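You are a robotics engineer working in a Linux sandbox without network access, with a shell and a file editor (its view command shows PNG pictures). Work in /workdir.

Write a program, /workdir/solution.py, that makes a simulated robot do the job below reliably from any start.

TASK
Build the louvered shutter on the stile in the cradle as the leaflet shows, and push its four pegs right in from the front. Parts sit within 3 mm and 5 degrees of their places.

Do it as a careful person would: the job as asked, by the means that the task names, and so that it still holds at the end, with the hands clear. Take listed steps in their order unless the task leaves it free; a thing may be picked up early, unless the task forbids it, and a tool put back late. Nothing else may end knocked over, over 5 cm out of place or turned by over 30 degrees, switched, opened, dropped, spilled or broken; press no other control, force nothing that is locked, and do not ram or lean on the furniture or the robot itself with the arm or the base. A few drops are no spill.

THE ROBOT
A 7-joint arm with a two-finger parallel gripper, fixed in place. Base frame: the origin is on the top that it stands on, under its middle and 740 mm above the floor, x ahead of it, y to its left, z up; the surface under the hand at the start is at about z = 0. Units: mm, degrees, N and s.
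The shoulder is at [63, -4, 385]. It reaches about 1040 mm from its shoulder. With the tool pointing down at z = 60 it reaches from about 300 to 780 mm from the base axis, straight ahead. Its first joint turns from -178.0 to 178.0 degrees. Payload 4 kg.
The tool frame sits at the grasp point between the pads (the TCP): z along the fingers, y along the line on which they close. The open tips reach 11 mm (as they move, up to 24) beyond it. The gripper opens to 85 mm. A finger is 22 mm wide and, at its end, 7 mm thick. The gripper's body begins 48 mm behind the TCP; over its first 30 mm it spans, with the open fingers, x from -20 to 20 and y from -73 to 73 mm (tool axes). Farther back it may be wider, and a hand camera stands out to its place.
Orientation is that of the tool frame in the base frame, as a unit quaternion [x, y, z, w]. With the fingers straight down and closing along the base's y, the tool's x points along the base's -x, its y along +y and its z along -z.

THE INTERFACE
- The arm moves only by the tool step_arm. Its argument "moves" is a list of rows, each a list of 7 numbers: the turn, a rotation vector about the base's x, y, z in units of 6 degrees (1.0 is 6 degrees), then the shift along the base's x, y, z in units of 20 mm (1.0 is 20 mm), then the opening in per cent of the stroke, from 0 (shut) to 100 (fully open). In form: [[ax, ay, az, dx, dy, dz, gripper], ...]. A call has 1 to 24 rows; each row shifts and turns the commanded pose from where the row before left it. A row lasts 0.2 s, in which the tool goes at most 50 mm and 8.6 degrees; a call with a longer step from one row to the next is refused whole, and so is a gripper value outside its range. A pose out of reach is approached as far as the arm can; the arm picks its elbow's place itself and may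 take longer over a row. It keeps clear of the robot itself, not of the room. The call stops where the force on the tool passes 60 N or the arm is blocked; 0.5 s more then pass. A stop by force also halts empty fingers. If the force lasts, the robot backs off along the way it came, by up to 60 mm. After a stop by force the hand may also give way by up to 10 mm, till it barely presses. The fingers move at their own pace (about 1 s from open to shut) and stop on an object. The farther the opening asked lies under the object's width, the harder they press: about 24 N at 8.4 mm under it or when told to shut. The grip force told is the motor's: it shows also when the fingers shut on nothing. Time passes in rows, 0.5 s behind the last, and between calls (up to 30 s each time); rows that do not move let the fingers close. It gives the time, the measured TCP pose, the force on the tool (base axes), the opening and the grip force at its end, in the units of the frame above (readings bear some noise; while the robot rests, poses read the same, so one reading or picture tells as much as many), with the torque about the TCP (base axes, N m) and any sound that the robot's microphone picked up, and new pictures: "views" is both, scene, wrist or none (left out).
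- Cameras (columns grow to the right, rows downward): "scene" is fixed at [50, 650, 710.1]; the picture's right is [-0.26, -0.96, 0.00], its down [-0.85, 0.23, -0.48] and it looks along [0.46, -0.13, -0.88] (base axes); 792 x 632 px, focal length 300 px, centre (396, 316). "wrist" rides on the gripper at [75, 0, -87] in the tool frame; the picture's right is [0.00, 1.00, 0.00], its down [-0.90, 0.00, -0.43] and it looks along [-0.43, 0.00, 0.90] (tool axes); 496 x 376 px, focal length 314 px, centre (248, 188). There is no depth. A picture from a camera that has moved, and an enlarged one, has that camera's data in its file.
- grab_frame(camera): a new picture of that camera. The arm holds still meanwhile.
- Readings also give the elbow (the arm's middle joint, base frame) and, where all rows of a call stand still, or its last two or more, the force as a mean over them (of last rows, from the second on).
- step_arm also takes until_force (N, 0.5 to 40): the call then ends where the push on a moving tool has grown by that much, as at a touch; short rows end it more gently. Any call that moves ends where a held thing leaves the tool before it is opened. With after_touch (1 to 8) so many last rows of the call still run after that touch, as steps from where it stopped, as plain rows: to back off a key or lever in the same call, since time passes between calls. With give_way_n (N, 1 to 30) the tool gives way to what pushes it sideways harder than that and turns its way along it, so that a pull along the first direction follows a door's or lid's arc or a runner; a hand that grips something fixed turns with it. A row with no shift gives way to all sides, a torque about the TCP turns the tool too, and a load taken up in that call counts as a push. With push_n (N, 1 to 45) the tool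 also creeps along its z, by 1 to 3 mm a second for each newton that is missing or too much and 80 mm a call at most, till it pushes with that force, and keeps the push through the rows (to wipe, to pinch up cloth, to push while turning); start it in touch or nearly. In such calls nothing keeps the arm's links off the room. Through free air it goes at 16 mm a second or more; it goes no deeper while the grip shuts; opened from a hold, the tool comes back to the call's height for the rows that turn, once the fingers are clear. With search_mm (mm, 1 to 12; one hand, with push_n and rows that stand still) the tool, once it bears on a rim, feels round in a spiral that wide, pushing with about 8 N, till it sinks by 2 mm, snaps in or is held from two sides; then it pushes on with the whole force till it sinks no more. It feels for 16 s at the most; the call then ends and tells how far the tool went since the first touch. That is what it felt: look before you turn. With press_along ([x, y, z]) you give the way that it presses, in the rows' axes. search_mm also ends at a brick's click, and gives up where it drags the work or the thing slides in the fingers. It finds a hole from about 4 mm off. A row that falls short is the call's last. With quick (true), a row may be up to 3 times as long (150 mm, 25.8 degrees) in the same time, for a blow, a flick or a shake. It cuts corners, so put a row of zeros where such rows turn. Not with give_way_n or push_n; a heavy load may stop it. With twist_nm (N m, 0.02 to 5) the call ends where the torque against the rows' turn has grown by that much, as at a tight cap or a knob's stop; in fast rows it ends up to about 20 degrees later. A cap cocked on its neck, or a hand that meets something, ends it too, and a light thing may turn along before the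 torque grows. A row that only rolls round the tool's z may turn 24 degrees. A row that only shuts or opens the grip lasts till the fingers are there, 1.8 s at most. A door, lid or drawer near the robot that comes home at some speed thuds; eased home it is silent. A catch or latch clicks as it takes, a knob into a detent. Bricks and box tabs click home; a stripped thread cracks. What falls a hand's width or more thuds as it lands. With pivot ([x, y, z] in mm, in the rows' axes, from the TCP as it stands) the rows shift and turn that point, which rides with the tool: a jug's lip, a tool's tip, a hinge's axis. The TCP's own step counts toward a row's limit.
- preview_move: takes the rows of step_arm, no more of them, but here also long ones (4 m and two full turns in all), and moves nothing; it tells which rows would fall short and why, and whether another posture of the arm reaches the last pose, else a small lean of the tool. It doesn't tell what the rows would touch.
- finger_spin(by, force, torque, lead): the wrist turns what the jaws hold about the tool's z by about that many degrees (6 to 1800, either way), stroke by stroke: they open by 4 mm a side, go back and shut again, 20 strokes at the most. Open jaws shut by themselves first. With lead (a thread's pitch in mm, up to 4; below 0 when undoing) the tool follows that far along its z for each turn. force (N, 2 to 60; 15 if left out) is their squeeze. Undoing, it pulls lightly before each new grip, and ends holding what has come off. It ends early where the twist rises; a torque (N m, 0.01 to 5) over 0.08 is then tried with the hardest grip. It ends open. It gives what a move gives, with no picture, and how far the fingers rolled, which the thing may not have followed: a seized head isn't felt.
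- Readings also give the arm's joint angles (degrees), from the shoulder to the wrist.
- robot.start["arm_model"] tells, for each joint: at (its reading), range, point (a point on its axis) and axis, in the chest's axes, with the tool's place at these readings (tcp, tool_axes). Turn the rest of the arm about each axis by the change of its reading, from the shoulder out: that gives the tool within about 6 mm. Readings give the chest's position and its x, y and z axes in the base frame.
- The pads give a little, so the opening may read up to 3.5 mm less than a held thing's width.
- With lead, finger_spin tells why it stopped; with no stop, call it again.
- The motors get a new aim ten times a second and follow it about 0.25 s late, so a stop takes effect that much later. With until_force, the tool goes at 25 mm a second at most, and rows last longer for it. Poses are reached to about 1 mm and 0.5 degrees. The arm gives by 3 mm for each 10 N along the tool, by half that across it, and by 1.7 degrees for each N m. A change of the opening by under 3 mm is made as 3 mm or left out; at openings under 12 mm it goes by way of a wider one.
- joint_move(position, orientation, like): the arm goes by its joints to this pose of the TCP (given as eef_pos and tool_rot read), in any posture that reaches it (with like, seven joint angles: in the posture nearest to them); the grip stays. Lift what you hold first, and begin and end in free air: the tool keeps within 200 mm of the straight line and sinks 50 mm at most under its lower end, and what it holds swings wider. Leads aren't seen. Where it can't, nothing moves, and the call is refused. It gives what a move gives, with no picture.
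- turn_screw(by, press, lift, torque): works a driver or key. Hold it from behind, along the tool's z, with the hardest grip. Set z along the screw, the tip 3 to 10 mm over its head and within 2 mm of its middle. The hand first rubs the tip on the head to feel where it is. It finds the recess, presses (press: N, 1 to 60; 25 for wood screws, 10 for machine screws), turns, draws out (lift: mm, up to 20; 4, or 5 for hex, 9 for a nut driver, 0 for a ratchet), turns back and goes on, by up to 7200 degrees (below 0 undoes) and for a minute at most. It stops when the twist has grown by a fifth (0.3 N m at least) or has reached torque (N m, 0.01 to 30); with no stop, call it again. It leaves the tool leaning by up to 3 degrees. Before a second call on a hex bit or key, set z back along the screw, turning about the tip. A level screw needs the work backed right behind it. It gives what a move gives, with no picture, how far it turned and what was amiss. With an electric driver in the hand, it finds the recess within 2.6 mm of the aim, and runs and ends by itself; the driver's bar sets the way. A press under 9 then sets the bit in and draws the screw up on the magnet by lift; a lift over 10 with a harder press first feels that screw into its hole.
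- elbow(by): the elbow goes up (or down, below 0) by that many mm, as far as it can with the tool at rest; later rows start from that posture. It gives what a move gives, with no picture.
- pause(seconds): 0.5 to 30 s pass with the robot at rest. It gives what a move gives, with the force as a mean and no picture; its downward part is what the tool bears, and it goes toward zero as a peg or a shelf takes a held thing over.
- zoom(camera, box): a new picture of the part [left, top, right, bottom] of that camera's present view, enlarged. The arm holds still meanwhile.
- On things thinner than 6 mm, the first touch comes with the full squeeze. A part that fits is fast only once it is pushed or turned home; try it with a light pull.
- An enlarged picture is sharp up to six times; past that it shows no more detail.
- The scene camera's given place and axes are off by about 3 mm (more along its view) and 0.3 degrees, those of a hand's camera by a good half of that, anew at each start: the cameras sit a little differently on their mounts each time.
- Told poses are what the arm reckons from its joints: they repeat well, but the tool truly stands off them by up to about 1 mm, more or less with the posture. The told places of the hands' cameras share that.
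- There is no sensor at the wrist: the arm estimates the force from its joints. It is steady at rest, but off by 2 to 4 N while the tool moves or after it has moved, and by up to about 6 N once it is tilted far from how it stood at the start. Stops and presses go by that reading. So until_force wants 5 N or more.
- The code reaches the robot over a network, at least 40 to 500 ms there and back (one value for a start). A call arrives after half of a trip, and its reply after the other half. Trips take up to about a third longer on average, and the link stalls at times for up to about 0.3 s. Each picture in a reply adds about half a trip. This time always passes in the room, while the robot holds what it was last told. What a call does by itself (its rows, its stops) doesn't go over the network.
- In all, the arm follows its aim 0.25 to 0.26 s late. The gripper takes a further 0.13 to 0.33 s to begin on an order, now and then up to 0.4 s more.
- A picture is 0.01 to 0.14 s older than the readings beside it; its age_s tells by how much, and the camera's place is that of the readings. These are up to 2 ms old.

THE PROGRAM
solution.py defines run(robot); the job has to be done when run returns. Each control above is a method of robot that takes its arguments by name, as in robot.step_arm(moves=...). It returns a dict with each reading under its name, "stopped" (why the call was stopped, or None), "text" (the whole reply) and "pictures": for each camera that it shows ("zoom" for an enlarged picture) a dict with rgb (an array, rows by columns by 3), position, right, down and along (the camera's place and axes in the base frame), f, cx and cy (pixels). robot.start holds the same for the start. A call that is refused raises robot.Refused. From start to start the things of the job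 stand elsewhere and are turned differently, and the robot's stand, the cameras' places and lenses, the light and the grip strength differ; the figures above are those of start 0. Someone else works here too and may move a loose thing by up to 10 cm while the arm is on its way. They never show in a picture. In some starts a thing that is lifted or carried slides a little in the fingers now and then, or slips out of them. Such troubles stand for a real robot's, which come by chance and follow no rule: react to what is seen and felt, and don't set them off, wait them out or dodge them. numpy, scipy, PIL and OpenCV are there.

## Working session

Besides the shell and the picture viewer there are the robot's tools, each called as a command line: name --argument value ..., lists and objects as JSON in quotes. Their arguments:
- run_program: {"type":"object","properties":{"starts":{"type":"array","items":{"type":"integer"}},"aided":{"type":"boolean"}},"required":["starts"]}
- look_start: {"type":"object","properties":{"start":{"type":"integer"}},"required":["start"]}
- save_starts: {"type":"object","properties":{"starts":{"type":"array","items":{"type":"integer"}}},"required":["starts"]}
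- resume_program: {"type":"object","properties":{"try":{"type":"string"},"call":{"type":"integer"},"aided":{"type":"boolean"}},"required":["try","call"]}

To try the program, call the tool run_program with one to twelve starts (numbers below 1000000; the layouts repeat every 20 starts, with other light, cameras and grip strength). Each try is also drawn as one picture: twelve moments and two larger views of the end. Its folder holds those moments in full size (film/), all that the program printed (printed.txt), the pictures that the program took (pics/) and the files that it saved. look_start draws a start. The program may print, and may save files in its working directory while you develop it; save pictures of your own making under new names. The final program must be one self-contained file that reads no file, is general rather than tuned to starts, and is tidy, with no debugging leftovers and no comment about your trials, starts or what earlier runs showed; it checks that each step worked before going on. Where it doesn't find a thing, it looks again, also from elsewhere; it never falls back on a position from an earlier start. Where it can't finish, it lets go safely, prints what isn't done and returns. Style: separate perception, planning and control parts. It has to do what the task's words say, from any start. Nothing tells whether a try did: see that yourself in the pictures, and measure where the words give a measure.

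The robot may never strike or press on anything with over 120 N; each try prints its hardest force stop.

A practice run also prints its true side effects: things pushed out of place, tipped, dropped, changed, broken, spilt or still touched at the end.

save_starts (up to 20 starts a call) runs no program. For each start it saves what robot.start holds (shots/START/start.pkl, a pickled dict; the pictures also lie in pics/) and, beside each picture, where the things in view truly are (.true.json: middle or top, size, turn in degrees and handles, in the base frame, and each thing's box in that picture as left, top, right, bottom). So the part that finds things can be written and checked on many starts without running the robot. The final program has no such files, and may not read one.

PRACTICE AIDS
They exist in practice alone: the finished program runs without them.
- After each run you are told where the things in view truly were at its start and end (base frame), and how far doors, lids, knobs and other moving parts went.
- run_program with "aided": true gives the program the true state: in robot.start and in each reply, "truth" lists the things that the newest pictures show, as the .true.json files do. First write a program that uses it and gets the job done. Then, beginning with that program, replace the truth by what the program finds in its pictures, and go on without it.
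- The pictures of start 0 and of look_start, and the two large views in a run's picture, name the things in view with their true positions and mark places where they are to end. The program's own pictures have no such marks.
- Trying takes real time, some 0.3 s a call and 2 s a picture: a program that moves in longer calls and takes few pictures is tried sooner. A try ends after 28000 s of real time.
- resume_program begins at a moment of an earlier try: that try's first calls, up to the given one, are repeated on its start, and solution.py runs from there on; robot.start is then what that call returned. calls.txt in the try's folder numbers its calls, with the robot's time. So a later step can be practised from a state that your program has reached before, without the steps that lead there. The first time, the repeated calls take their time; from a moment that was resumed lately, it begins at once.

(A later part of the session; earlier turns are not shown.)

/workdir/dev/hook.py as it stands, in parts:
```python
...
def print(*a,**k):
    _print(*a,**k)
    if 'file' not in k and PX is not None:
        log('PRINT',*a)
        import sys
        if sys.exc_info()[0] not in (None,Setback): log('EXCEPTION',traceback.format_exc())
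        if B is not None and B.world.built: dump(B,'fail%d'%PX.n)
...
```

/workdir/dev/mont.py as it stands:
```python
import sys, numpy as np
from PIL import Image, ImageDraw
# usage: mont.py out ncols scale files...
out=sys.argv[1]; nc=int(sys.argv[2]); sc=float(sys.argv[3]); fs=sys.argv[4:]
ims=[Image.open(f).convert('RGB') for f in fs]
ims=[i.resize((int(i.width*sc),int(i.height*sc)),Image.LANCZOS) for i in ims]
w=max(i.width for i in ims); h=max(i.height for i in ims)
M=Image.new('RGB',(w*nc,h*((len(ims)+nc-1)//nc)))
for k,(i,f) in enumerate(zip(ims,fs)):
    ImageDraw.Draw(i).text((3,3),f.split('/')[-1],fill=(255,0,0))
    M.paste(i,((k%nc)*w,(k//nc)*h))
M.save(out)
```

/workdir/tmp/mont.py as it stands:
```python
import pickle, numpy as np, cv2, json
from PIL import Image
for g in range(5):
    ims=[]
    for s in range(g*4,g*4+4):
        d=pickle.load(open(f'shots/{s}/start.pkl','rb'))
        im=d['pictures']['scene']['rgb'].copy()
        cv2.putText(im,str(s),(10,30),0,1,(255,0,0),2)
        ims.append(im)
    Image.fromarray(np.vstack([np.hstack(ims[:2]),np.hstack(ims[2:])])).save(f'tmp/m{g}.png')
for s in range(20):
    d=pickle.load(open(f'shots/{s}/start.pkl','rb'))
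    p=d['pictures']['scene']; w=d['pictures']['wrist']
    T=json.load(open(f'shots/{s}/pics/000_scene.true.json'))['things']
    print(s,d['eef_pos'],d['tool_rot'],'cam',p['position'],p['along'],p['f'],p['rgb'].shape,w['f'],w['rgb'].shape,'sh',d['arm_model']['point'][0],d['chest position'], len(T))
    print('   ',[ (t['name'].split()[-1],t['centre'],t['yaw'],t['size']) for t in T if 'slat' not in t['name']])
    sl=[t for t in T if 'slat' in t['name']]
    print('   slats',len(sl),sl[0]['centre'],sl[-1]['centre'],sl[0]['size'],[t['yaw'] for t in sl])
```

View /workdir/runs/055_start113/film.png

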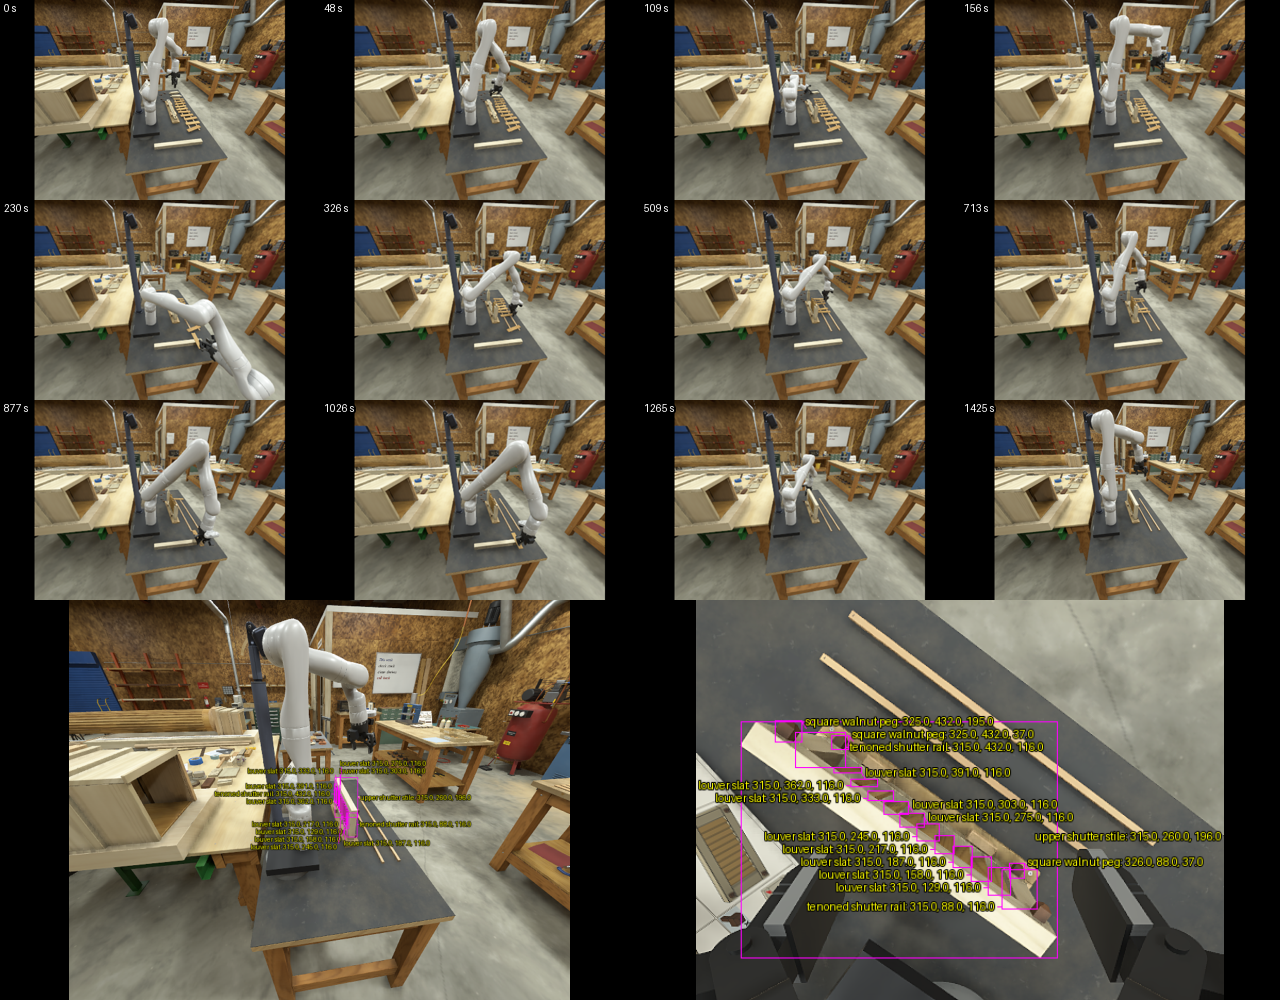

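```bash
cd /workdir; a=""; for s in 103 104 106 108 109 110; do a="$a $(ls runs/055_start$s/pics/*_zoom.png | tail -4)"; done; python3 dev/mont.py tmp/final_pegs_a.png 4 0.62 $a; a=""; for s in 111 112 113 114 115 116; do a="$a $(ls runs/055_start$s/pics/*_zoom.png | tail -4)"; done; python3 dev/mont.py tmp/final_pegs_b.png 4 0.62 $a; python3 -c "
from PIL import Image
print(Image.open('/workdir/tmp/final_pegs_a.png').size)"
```

```text
(1228, 1398)
```

View /workdir/tmp/final_pegs_a.png

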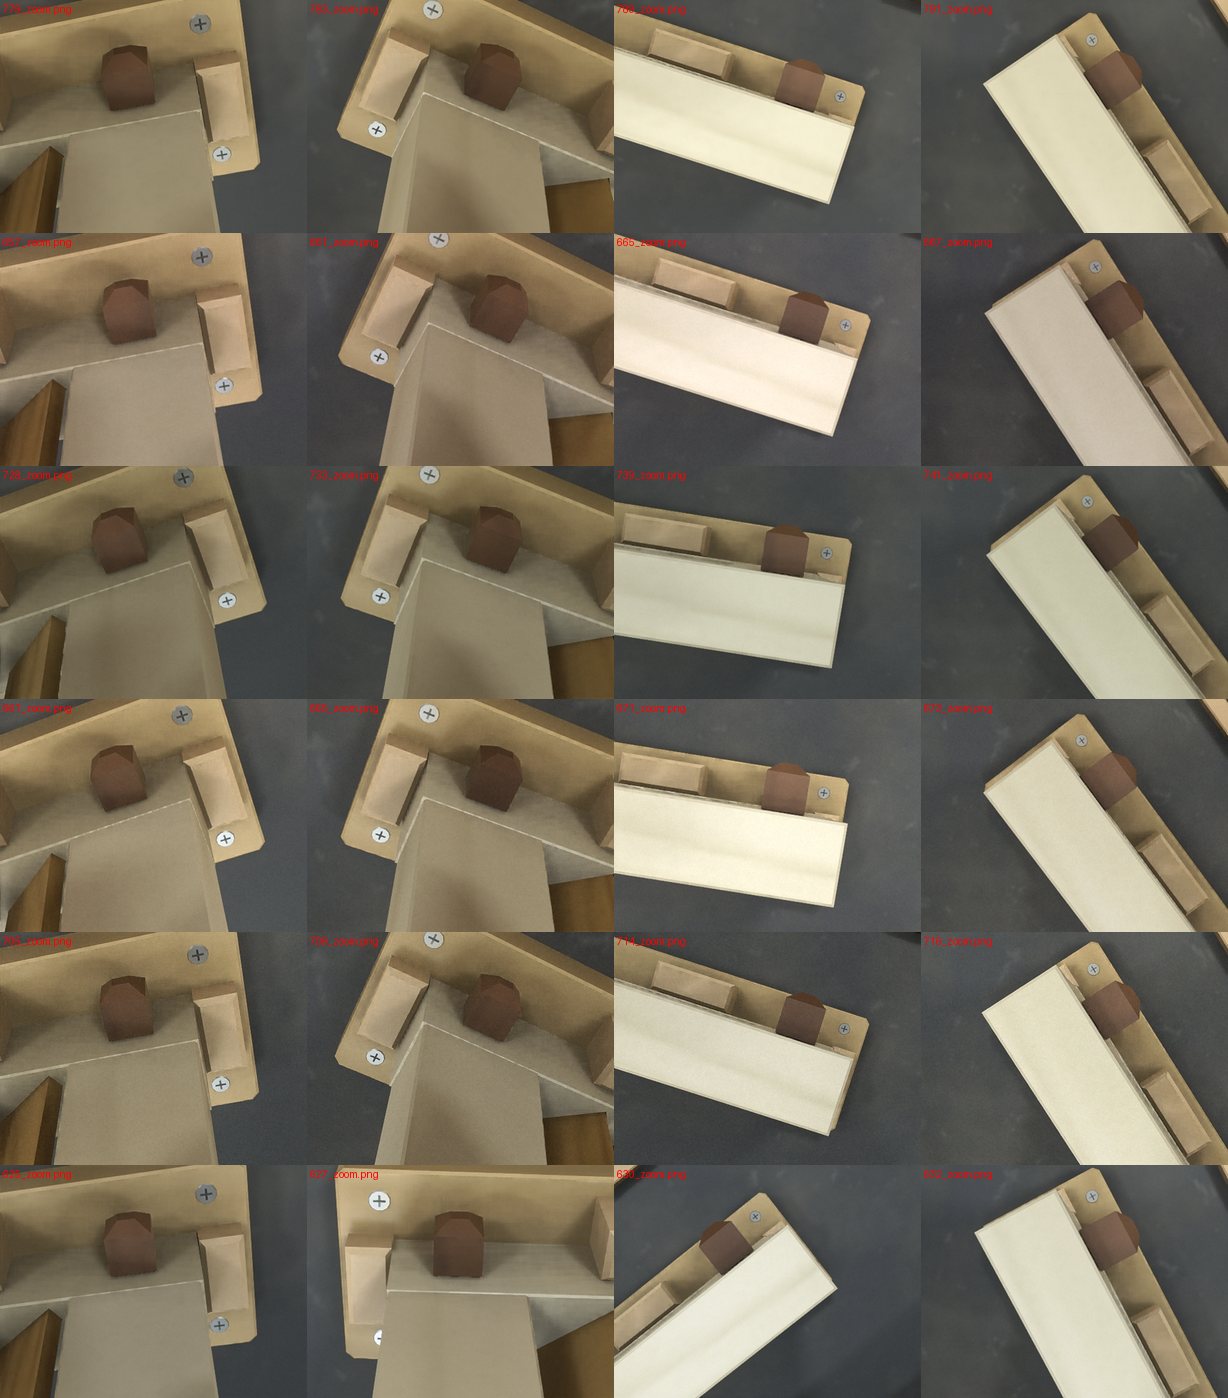

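View /workdir/tmp/final_pegs_b.png

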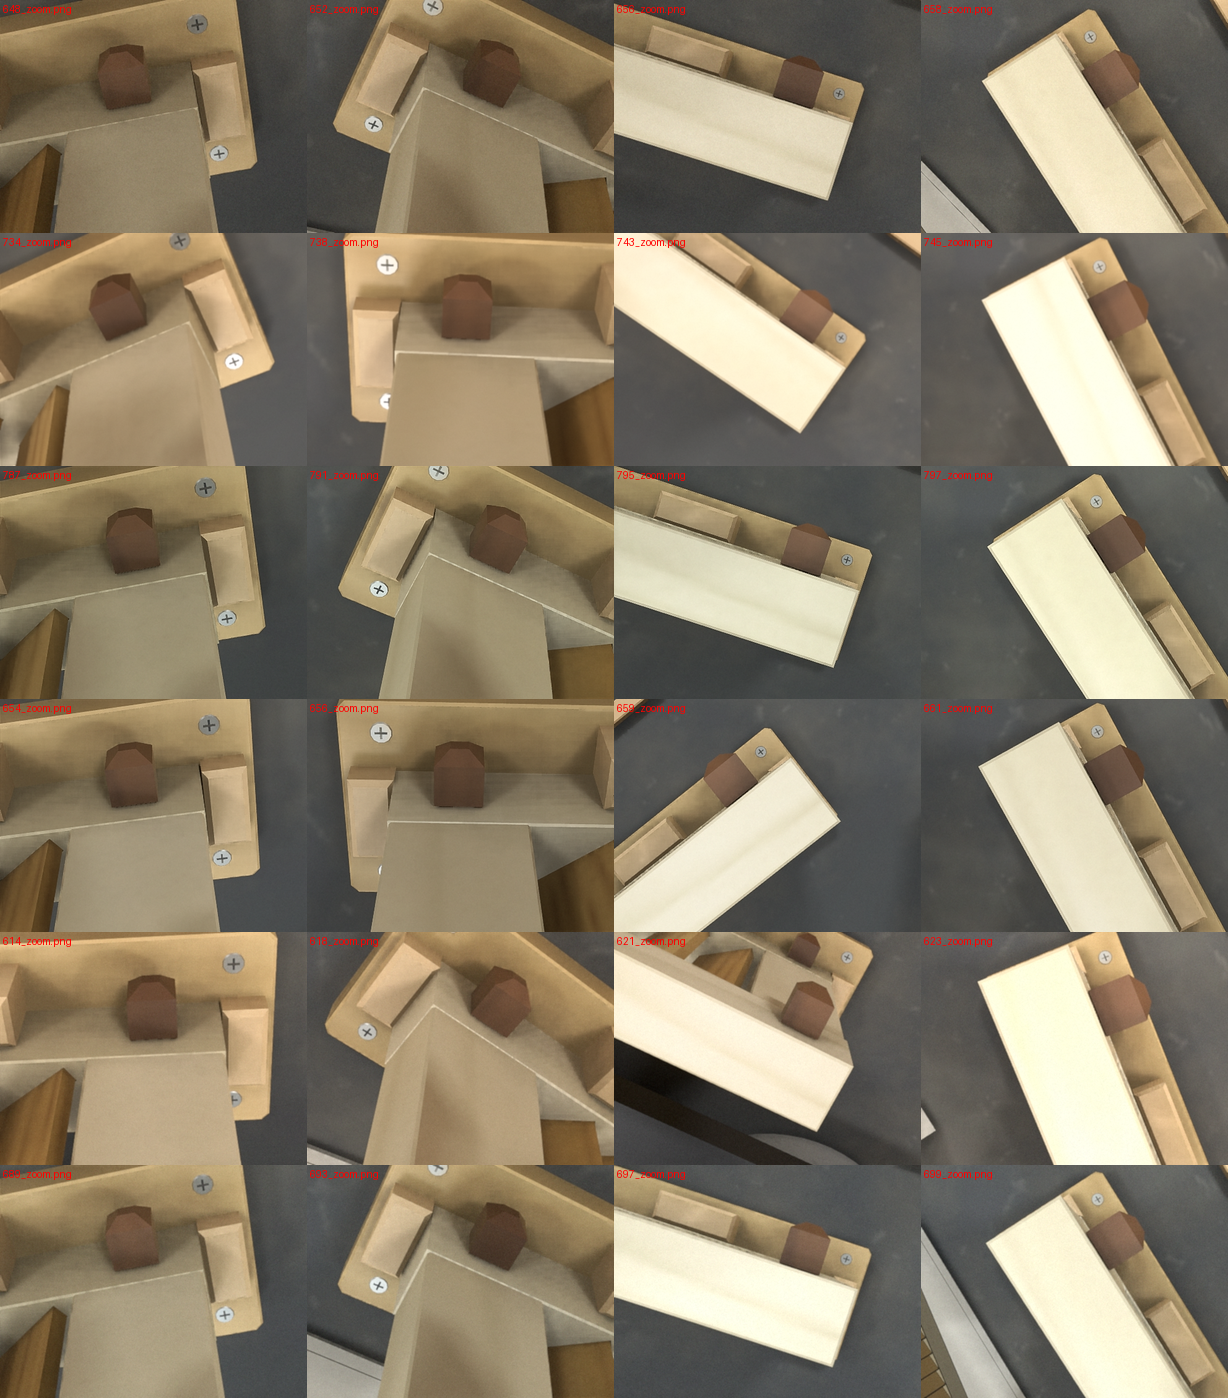

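run_program --starts '[117,118,119,120,121,122,125,127]'

```text
start 117: the program ran to its end; ended at 1278 s after 661 calls; force stops 0; side effects: none; picture: runs/056_start117/film.png
truly, at the start (base frame, mm): upper shutter stile middle [15.0, -238.0, 18.0], turned 130.0 degrees; tenoned shutter rail middle [675.0, 101.0, 15.0], turned 31.0 degrees; tenoned shutter rail middle [770.0, 199.0, 15.0], turned 50.0 degrees; louver slat middle [249.0, -371.0, 15.0], turned 43.0 degrees; louver slat middle [283.0, -327.0, 15.0], turned 42.0 degrees; louver slat middle [301.0, -258.0, 15.0], turned 47.0 degrees; louver slat middle [374.0, -241.0, 15.0], turned 44.0 degrees; louver slat middle [383.0, -176.0, 15.0], turned 44.0 degrees; louver slat middle [449.0, -147.0, 15.0], turned 41.0 degrees; louver slat middle [486.0, -105.0, 15.0], turned 43.0 degrees; louver slat middle [530.0, -53.0, 15.0], turned 43.0 degrees; louver slat middle [581.0, -21.0, 15.0], turned 46.0 degrees; louver slat middle [627.0, 23.0, 15.0], turned 48.0 degrees; square walnut peg middle [480.0, 201.0, 8.0], turned -150.0 degrees; square walnut peg middle [569.0, 189.0, 8.0], turned 61.0 degrees; square walnut peg middle [534.0, 119.0, 8.0], turned 105.0 degrees
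truly, at the end (base frame, mm): upper shutter stile middle [335.0, -39.0, 196.0], turned -135.0 degrees; tenoned shutter rail middle [214.0, -160.0, 116.0], turned 45.0 degrees; tenoned shutter rail middle [457.0, 83.0, 116.0], turned 45.0 degrees; louver slat middle [243.0, -131.0, 116.0], turned -100.0 degrees; louver slat middle [264.0, -111.0, 116.0], turned -100.0 degrees; louver slat middle [305.0, -69.0, 116.0], turned -100.0 degrees; louver slat middle [284.0, -90.0, 116.0], turned -100.0 degrees; louver slat middle [366.0, -8.0, 116.0], turned -100.0 degrees; louver slat middle [325.0, -49.0, 116.0], turned -100.0 degrees; louver slat middle [346.0, -29.0, 116.0], turned -100.0 degrees; louver slat middle [407.0, 33.0, 116.0], turned 80.0 degrees; louver slat middle [387.0, 13.0, 116.0], turned -100.0 degrees; louver slat middle [428.0, 54.0, 116.0], turned -100.0 degrees; square walnut peg middle [464.0, 75.0, 195.0], turned 45.0 degrees; square walnut peg middle [465.0, 76.0, 37.0], turned 45.0 degrees; square walnut peg middle [221.0, -168.0, 37.0], turned 45.0 degrees
slat 5: the slat slipped out of the fingers
slat 10: the slat has shifted in the fingers
The shutter is built and pegged.

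start 118: the program ran to its end; ended at 1180 s after 568 calls; force stops 0; side effects: none; picture: runs/056_start118/film.png
truly, at the start (base frame, mm): upper shutter stile middle [168.0, -366.0, 18.0], turned 140.0 degrees; tenoned shutter rail middle [749.0, 68.0, 15.0], turned 52.0 degrees; tenoned shutter rail middle [830.0, 203.0, 15.0], turned 70.0 degrees; louver slat middle [309.0, -382.0, 15.0], turned 44.0 degrees; louver slat middle [324.0, -316.0, 15.0], turned 48.0 degrees; louver slat middle [374.0, -272.0, 15.0], turned 51.0 degrees; louver slat middle [412.0, -218.0, 15.0], turned 49.0 degrees; louver slat middle [465.0, -194.0, 15.0], turned 43.0 degrees; louver slat middle [516.0, -154.0, 15.0], turned 41.0 degrees; louver slat middle [572.0, -108.0, 15.0], turned 49.0 degrees; louver slat middle [600.0, -62.0, 15.0], turned 45.0 degrees; louver slat middle [647.0, -36.0, 15.0], turned 45.0 degrees; louver slat middle [705.0, 9.0, 15.0], turned 46.0 degrees; square walnut peg middle [571.0, 178.0, 8.0], turned 82.0 degrees; square walnut peg middle [482.0, 223.0, 8.0], turned -98.0 degrees; square walnut peg middle [601.0, 241.0, 8.0], turned 75.0 degrees
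truly, at the end (base frame, mm): upper shutter stile middle [407.0, -39.0, 196.0], turned -135.0 degrees; tenoned shutter rail middle [528.0, 83.0, 116.0], turned 45.0 degrees; tenoned shutter rail middle [285.0, -160.0, 116.0], turned 45.0 degrees; louver slat middle [314.0, -131.0, 116.0], turned -100.0 degrees; louver slat middle [335.0, -111.0, 116.0], turned -100.0 degrees; louver slat middle [355.0, -90.0, 116.0], turned 80.0 degrees; louver slat middle [376.0, -70.0, 116.0], turned -100.0 degrees; louver slat middle [396.0, -49.0, 116.0], turned -100.0 degrees; louver slat middle [417.0, -28.0, 116.0], turned -100.0 degrees; louver slat middle [458.0, 12.0, 116.0], turned -100.0 degrees; louver slat middle [437.0, -8.0, 116.0], turned 80.0 degrees; louver slat middle [479.0, 33.0, 116.0], turned -100.0 degrees; louver slat middle [499.0, 54.0, 116.0], turned -100.0 degrees; square walnut peg middle [292.0, -168.0, 37.0], turned 45.0 degrees; square walnut peg middle [536.0, 76.0, 195.0], turned 45.0 degrees; square walnut peg middle [536.0, 76.0, 37.0], turned 45.0 degrees
The shutter is built and pegged.

start 119: the program ran to its end; ended at 1510 s after 792 calls; force stops 0; side effects: none; picture: runs/056_start119/film.png
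truly, at the start (base frame, mm): upper shutter stile middle [48.0, -283.0, 18.0], turned 139.0 degrees; tenoned shutter rail middle [728.0, 118.0, 15.0], turned 44.0 degrees; tenoned shutter rail middle [786.0, 206.0, 15.0], turned 71.0 degrees; louver slat middle [254.0, -338.0, 15.0], turned 52.0 degrees; louver slat middle [316.0, -297.0, 15.0], turned 41.0 degrees; louver slat middle [342.0, -243.0, 15.0], turned 46.0 degrees; louver slat middle [380.0, -187.0, 15.0], turned 38.0 degrees; louver slat middle [444.0, -170.0, 15.0], turned 44.0 degrees; louver slat middle [467.0, -108.0, 15.0], turned 48.0 degrees; louver slat middle [511.0, -75.0, 15.0], turned 44.0 degrees; louver slat middle [561.0, -32.0, 15.0], turned 43.0 degrees; louver slat middle [596.0, 22.0, 15.0], turned 40.0 degrees; louver slat middle [683.0, 68.0, 15.0], turned 54.0 degrees; square walnut peg middle [567.0, 206.0, 8.0], turned 28.0 degrees; square walnut peg middle [451.0, 218.0, 8.0], turned 28.0 degrees; square walnut peg middle [614.0, 277.0, 8.0], turned 66.0 degrees
truly, at the end (base frame, mm): upper shutter stile middle [371.0, -4.0, 196.0], turned -135.0 degrees; tenoned shutter rail middle [249.0, -125.0, 116.0], turned 45.0 degrees; tenoned shutter rail middle [493.0, 118.0, 116.0], turned 45.0 degrees; louver slat middle [279.0, -96.0, 116.0], turned -100.0 degrees; louver slat middle [300.0, -76.0, 116.0], turned -100.0 degrees; louver slat middle [320.0, -55.0, 116.0], turned -100.0 degrees; louver slat middle [361.0, -14.0, 116.0], turned -100.0 degrees; louver slat middle [341.0, -34.0, 116.0], turned -100.0 degrees; louver slat middle [382.0, 7.0, 116.0], turned 80.0 degrees; louver slat middle [464.0, 89.0, 116.0], turned 80.0 degrees; louver slat middle [402.0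, 27.0, 116.0], turned -100.0 degrees; louver slat middle [423.0, 48.0, 116.0], turned 80.0 degrees; louver slat middle [443.0, 68.0, 116.0], turned -100.0 degrees; square walnut peg middle [257.0, -133.0, 37.0], turned 45.0 degrees; square walnut peg middle [500.0, 111.0, 195.0], turned 135.0 degrees; square walnut peg middle [500.0, 111.0, 37.0], turned 45.0 degrees
slat 3: the slat slipped out of the fingers
peg 1: the peg slipped out of the fingers
peg 1: the peg slipped out of the fingers
peg 1: the peg slipped out of the fingers
peg 4: the peg slipped out of the fingers
The shutter is built and pegged.

start 120: the program ran to its end; ended at 1139 s after 630 calls; force stops 0; side effects: none; picture: runs/056_start120/film.png
truly, at the start (base frame, mm): upper shutter stile middle [213.0, -181.0, 18.0], turned -170.0 degrees; tenoned shutter rail middle [408.0, 538.0, 15.0], turned 112.0 degrees; tenoned shutter rail middle [399.0, 676.0, 15.0], turned 77.0 degrees; louver slat middle [396.0, -91.0, 15.0], turned 93.0 degrees; louver slat middle [429.0, -23.0, 15.0], turned 88.0 degrees; louver slat middle [418.0, 30.0, 15.0], turned 90.0 degrees; louver slat middle [420.0, 95.0, 15.0], turned 90.0 degrees; louver slat middle [396.0, 146.0, 15.0], turned 90.0 degrees; louver slat middle [399.0, 209.0, 15.0], turned 86.0 degrees; louver slat middle [410.0, 265.0, 15.0], turned 88.0 degrees; louver slat middle [405.0, 337.0, 15.0], turned 93.0 degrees; louver slat middle [418.0, 390.0, 15.0], turned 92.0 degrees; louver slat middle [418.0, 450.0, 15.0], turned 89.0 degrees; square walnut peg middle [277.0, 477.0, 8.0], turned -82.0 degrees; square walnut peg middle [253.0, 550.0, 8.0], turned 103.0 degrees; square walnut peg middle [236.0,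 638.0, 8.0], turned 85.0 degrees
truly, at the end (base frame, mm): upper shutter stile middle [265.0, 210.0, 196.0], turned -90.0 degrees; tenoned shutter rail middle [265.0, 38.0, 116.0], turned 90.0 degrees; tenoned shutter rail middle [265.0, 382.0, 116.0], turned -90.0 degrees; louver slat middle [265.0, 79.0, 116.0], turned -55.0 degrees; louver slat middle [265.0, 108.0, 116.0], turned -55.0 degrees; louver slat middle [265.0, 138.0, 116.0], turned -55.0 degrees; louver slat middle [265.0, 166.0, 116.0], turned -55.0 degrees; louver slat middle [265.0, 195.0, 116.0], turned -55.0 degrees; louver slat middle [265.0, 224.0, 116.0], turned -55.0 degrees; louver slat middle [265.0, 253.0, 116.0], turned 125.0 degrees; louver slat middle [265.0, 282.0, 116.0], turned 125.0 degrees; louver slat middle [265.0, 311.0, 116.0], turned -55.0 degrees; louver slat middle [265.0, 341.0, 116.0], turned -55.0 degrees; square walnut peg middle [275.0, 383.0, 195.0], turned 90.0 degrees; square walnut peg middle [275.0, 38.0, 37.0], turned 90.0 degrees; square walnut peg middle [275.0, 382.0, 37.0], turned 90.0 degrees
rail 2: the rail is not where it was
The shutter is built and pegged.

start 121: the program ran to its end; ended at 1098 s after 578 calls; force stops 0; side effects: none; picture: runs/056_start121/film.png
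truly, at the start (base frame, mm): upper shutter stile middle [10.0, -273.0, 18.0], turned 128.0 degrees; tenoned shutter rail middle [694.0, 165.0, 15.0], turned 40.0 degrees; tenoned shutter rail middle [751.0, 242.0, 15.0], turned 53.0 degrees; louver slat middle [227.0, -310.0, 15.0], turned 45.0 degrees; louver slat middle [269.0, -239.0, 15.0], turned 46.0 degrees; louver slat middle [317.0, -204.0, 15.0], turned 45.0 degrees; louver slat middle [340.0, -149.0, 15.0], turned 45.0 degrees; louver slat middle [411.0, -132.0, 15.0], turned 43.0 degrees; louver slat middle [448.0, -83.0, 15.0], turned 45.0 degrees; louver slat middle [479.0, -32.0, 15.0], turned 46.0 degrees; louver slat middle [540.0, -1.0, 15.0], turned 42.0 degrees; louver slat middle [572.0, 47.0, 15.0], turned 42.0 degrees; louver slat middle [641.0, 107.0, 15.0], turned 51.0 degrees; square walnut peg middle [548.0, 203.0, 8.0], turned -145.0 degrees; square walnut peg middle [547.0, 300.0, 8.0], turned 25.0 degrees; square walnut peg middle [605.0, 267.0, 8.0], turned 39.0 degrees
truly, at the end (base frame, mm): upper shutter stile middle [336.0, 32.0, 196.0], turned -135.0 degrees; tenoned shutter rail middle [457.0, 154.0, 116.0], turned 45.0 degrees; tenoned shutter rail middle [214.0, -89.0, 116.0], turned 45.0 degrees; louver slat middle [244.0, -61.0, 116.0], turned -100.0 degrees; louver slat middle [264.0, -40.0, 116.0], turned -100.0 degrees; louver slat middle [285.0, -20.0, 116.0], turned -100.0 degrees; louver slat middle [305.0, 1.0, 116.0], turned -100.0 degrees; louver slat middle [326.0, 21.0, 116.0], turned -100.0 degrees; louver slat middle [346.0, 42.0, 116.0], turned -100.0 degrees; louver slat middle [428.0, 124.0, 116.0], turned 80.0 degrees; louver slat middle [367.0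, 63.0, 116.0], turned -100.0 degrees; louver slat middle [387.0, 83.0, 116.0], turned -100.0 degrees; louver slat middle [408.0, 104.0, 116.0], turned -100.0 degrees; square walnut peg middle [221.0, -97.0, 195.0], turned 45.0 degrees; square walnut peg middle [465.0, 146.0, 37.0], turned 45.0 degrees; square walnut peg middle [222.0, -97.0, 37.0], turned 45.0 degrees
peg 4: the peg is not where it was
The shutter is built and pegged.

start 122: the program ran to its end; ended at 1036 s after 556 calls; force stops 0; side effects: none; picture: runs/056_start122/film.png
truly, at the start (base frame, mm): upper shutter stile middle [245.0, -169.0, 18.0], turned -174.0 degrees; tenoned shutter rail middle [474.0, 578.0, 15.0], turned 86.0 degrees; tenoned shutter rail middle [436.0, 670.0, 15.0], turned 91.0 degrees; louver slat middle [400.0, -75.0, 12.0], turned 100.0 degrees; louver slat middle [470.0, -8.0, 15.0], turned 89.0 degrees; louver slat middle [489.0, 86.0, 15.0], turned 90.0 degrees; louver slat middle [470.0, 144.0, 15.0], turned 89.0 degrees; louver slat middle [478.0, 201.0, 15.0], turned 90.0 degrees; louver slat middle [479.0, 262.0, 15.0], turned 96.0 degrees; louver slat middle [483.0, 328.0, 15.0], turned 89.0 degrees; louver slat middle [476.0, 384.0, 15.0], turned 87.0 degrees; louver slat middle [484.0, 446.0, 15.0], turned 88.0 degrees; louver slat middle [475.0, 514.0, 15.0], turned 88.0 degrees; square walnut peg middle [270.0, 517.0, 8.0], turned 134.0 degrees; square walnut peg middle [357.0, 519.0, 8.0], turned 71.0 degrees; square walnut peg middle [234.0, 576.0, 8.0], turned 66.0 degrees
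truly, at the end (base frame, mm): upper shutter stile middle [315.0, 260.0, 196.0], turned -90.0 degrees; tenoned shutter rail middle [315.0, 432.0, 116.0], turned 90.0 degrees; tenoned shutter rail middle [315.0, 88.0, 116.0], turned 90.0 degrees; louver slat middle [315.0, 158.0, 116.0], turned -55.0 degrees; louver slat middle [315.0, 129.0, 116.0], turned -55.0 degrees; louver slat middle [315.0, 187.0, 116.0], turned -55.0 degrees; louver slat middle [315.0, 216.0, 116.0], turned -55.0 degrees; louver slat middle [315.0, 245.0, 116.0], turned -55.0 degrees; louver slat middle [315.0, 274.0, 116.0], turned -55.0 degrees; louver slat middle [315.0, 303.0, 116.0], turned -55.0 degrees; louver slat middle [315.0, 332.0, 116.0], turned -55.0 degrees; louver slat middle [315.0, 361.0, 116.0], turned -55.0 degrees; louver slat middle [315.0, 390.0, 116.0], turned -55.0 degrees; square walnut peg middle [325.0, 88.0, 37.0], turned 90.0 degrees; square walnut peg middle [325.0, 431.0, 37.0], turned 90.0 degrees; square walnut peg middle [325.0, 88.0, 195.0], turned 90.0 degrees
The shutter is built and pegged.

start 125: the program ran to its end; ended at 1340 s after 678 calls; force stops 0; side effects: none; picture: runs/056_start125/film.png
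truly, at the start (base frame, mm): upper shutter stile middle [-1.0, -242.0, 18.0], turned 142.0 degrees; tenoned shutter rail middle [660.0, 146.0, 15.0], turned 41.0 degrees; tenoned shutter rail middle [745.0, 235.0, 15.0], turned 13.0 degrees; louver slat middle [216.0, -334.0, 13.0], turned 59.0 degrees; louver slat middle [237.0, -254.0, 15.0], turned 45.0 degrees; louver slat middle [306.0, -228.0, 15.0], turned 39.0 degrees; louver slat middle [347.0, -144.0, 15.0], turned 47.0 degrees; louver slat middle [399.0, -118.0, 15.0], turned 42.0 degrees; louver slat middle [429.0, -68.0, 15.0], turned 45.0 degrees; louver slat middle [474.0, -31.0, 15.0], turned 44.0 degrees; louver slat middle [538.0, -14.0, 15.0], turned 44.0 degrees; louver slat middle [578.0, 49.0, 15.0], turned 51.0 degrees; louver slat middle [614.0, 93.0, 15.0], turned 44.0 degrees; square walnut peg middle [401.0, 242.0, 8.0], turned 69.0 degrees; square walnut peg middle [425.0, 282.0, 8.0], turned 38.0 degrees; square walnut peg middle [521.0, 220.0, 8.0], turned 67.0 degrees
truly, at the end (base frame, mm): upper shutter stile middle [335.0, 31.0, 196.0], turned -135.0 degrees; tenoned shutter rail middle [213.0, -90.0, 116.0], turned 45.0 degrees; tenoned shutter rail middle [457.0, 153.0, 116.0], turned -135.0 degrees; louver slat middle [243.0, -61.0, 116.0], turned -100.0 degrees; louver slat middle [264.0, -40.0, 116.0], turned -100.0 degrees; louver slat middle [284.0, -20.0, 116.0], turned -100.0 degrees; louver slat middle [305.0, 1.0, 116.0], turned -100.0 degrees; louver slat middle [366.0, 62.0, 116.0], turned -100.0 degrees; louver slat middle [325.0, 21.0, 116.0], turned -100.0 degrees; louver slat middle [387.0, 83.0, 116.0], turned 80.0 degrees; louver slat middle [346.0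, 42.0, 116.0], turned -100.0 degrees; louver slat middle [428.0, 124.0, 116.0], turned -100.0 degrees; louver slat middle [407.0, 103.0, 116.0], turned 80.0 degrees; square walnut peg middle [464.0, 145.0, 195.0], turned 45.0 degrees; square walnut peg middle [464.0, 146.0, 37.0], turned 45.0 degrees; square walnut peg middle [221.0, -97.0, 37.0], turned 45.0 degrees
slat 2: the slat slipped out of the fingers
slat 7: the slat slipped out of the fingers
peg 4: the peg slipped out of the fingers
The shutter is built and pegged.

start 127: the program ran to its end; ended at 1082 s after 603 calls; force stops 0; side effects: none; picture: runs/056_start127/film.png
truly, at the start (base frame, mm): upper shutter stile middle [141.0, -212.0, 18.0], turned 159.0 degrees; tenoned shutter rail middle [273.0, 545.0, 15.0], turned 84.0 degrees; tenoned shutter rail middle [301.0, 649.0, 15.0], turned 85.0 degrees; louver slat middle [308.0, -90.0, 15.0], turned 93.0 degrees; louver slat middle [335.0, -30.0, 15.0], turned 84.0 degrees; louver slat middle [318.0, 30.0, 15.0], turned 90.0 degrees; louver slat middle [311.0, 100.0, 15.0], turned 90.0 degrees; louver slat middle [327.0, 153.0, 15.0], turned 88.0 degrees; louver slat middle [335.0, 219.0, 15.0], turned 90.0 degrees; louver slat middle [316.0, 269.0, 15.0], turned 91.0 degrees; louver slat middle [304.0, 322.0, 15.0], turned 86.0 degrees; louver slat middle [308.0, 387.0, 15.0], turned 94.0 degrees; louver slat middle [320.0, 462.0, 15.0], turned 83.0 degrees; square walnut peg middle [153.0, 473.0, 8.0], turned 103.0 degrees; square walnut peg middle [141.0, 539.0, 8.0], turned 87.0 degrees; square walnut peg middle [144.0, 607.0, 8.0], turned -40.0 degrees
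truly, at the end (base frame, mm): upper shutter stile middle [165.0, 210.0, 196.0], turned -90.0 degrees; tenoned shutter rail middle [165.0, 38.0, 116.0], turned -90.0 degrees; tenoned shutter rail middle [165.0, 382.0, 116.0], turned 90.0 degrees; louver slat middle [164.0, 138.0, 116.0], turned -55.0 degrees; louver slat middle [165.0, 108.0, 116.0], turned 125.0 degrees; louver slat middle [165.0, 166.0, 116.0], turned 125.0 degrees; louver slat middle [164.0, 196.0, 116.0], turned -55.0 degrees; louver slat middle [165.0, 79.0, 116.0], turned -55.0 degrees; louver slat middle [165.0, 224.0, 116.0], turned -55.0 degrees; louver slat middle [165.0, 253.0, 116.0], turned -55.0 degrees; louver slat middle [165.0, 283.0, 116.0], turned -55.0 degrees; louver slat middle [165.0, 311.0, 116.0], turned 125.0 degrees; louver slat middle [165.0, 341.0, 116.0], turned -55.0 degrees; square walnut peg middle [175.0, 38.0, 37.0], turned 90.0 degrees; square walnut peg middle [175.0, 382.0, 37.0], turned 90.0 degrees; square walnut peg middle [175.0, 37.0, 195.0], turned 90.0 degrees
peg 3: the peg is not where it was
The shutter is built and pegged.
```

```bash
cd /workdir; a=""; for s in 117 118 119 120 121 122 125 127; do a="$a $(ls runs/056_start$s/pics/*_zoom.png | tail -4)"; done; python3 dev/mont.py tmp/final_pegs_c.png 4 0.55 $a; cmp solution.py runs/056_start127/solution.py && cmp solution.py runs/055_start103/solution.py && echo same file; echo slips $(cat runs/05[56]_start*/printed.txt | grep -c "slipped out") in $(grep -l "slipped out" runs/05[56]_start*/printed.txt | wc -l) tries; cat runs/05[56]_start*/printed.txt | grep -v "slipped out\|built and pegged"
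```

```text
same file
slips 20 in 7 tries
slat 1: the upper stile is not where it was
peg 4: the peg is not where it was
slat 10: the slat has shifted in the fingers
rail 2: the rail is not where it was
peg 4: the peg is not where it was
peg 3: the peg is not where it was
```

View /workdir/tmp/final_pegs_c.png

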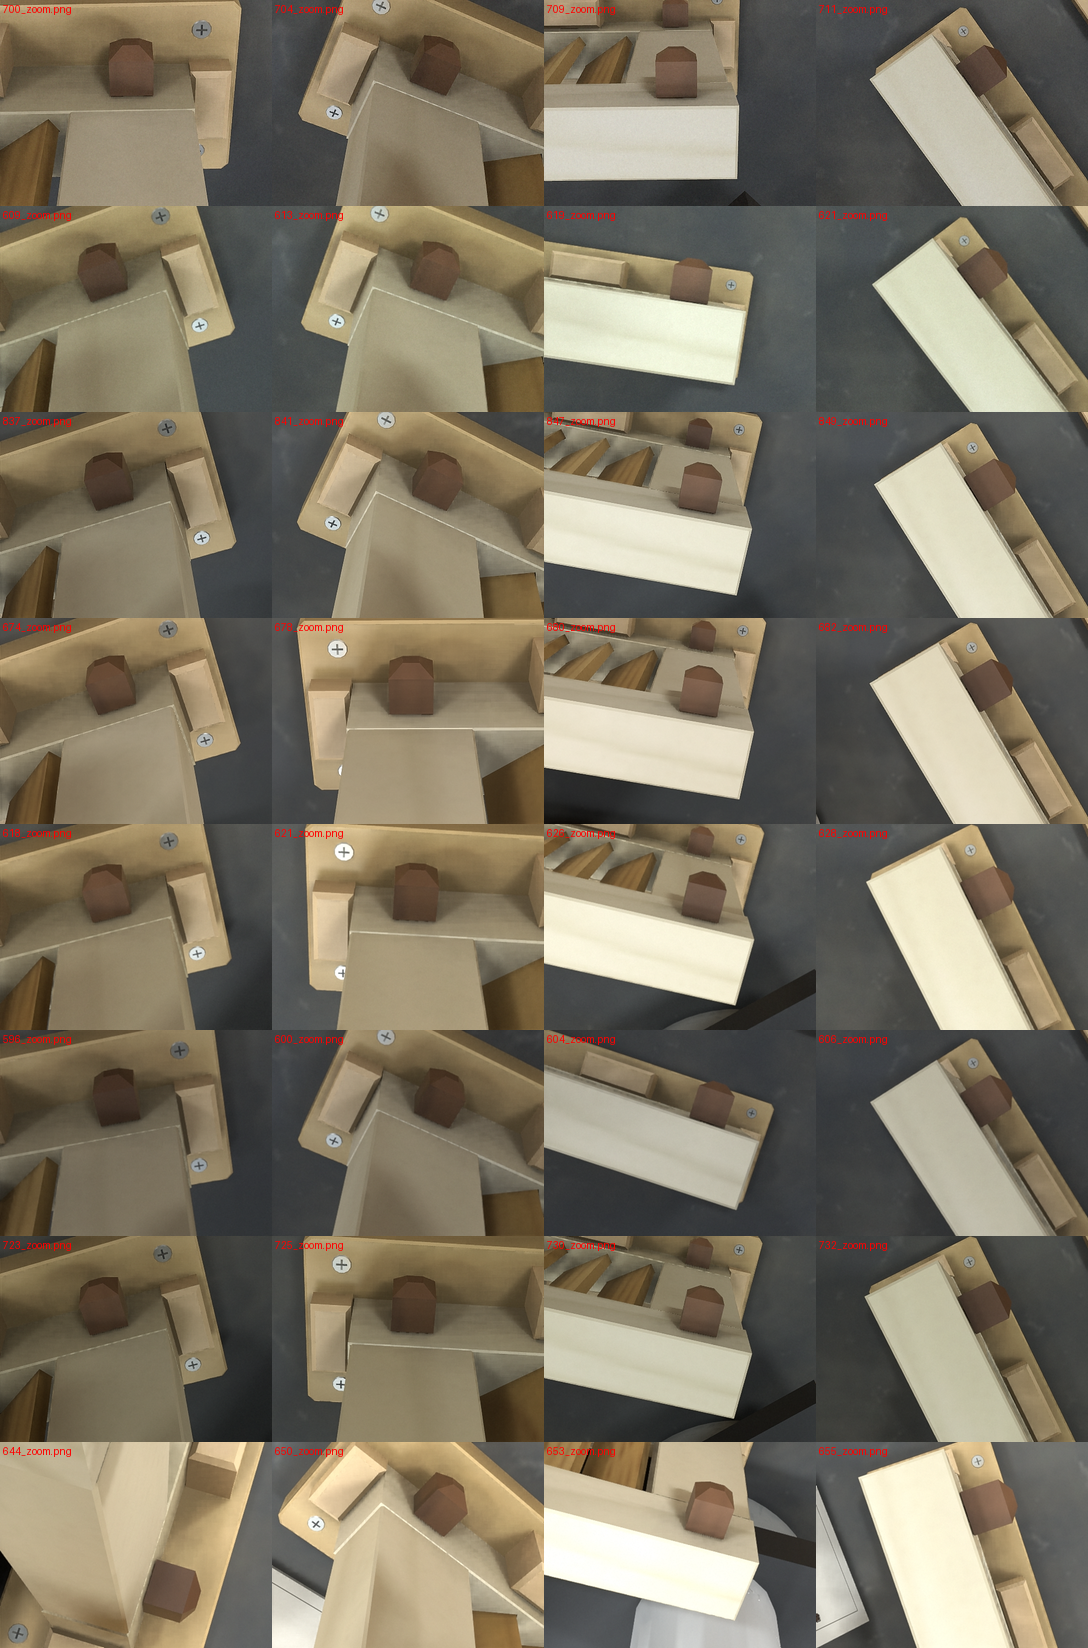

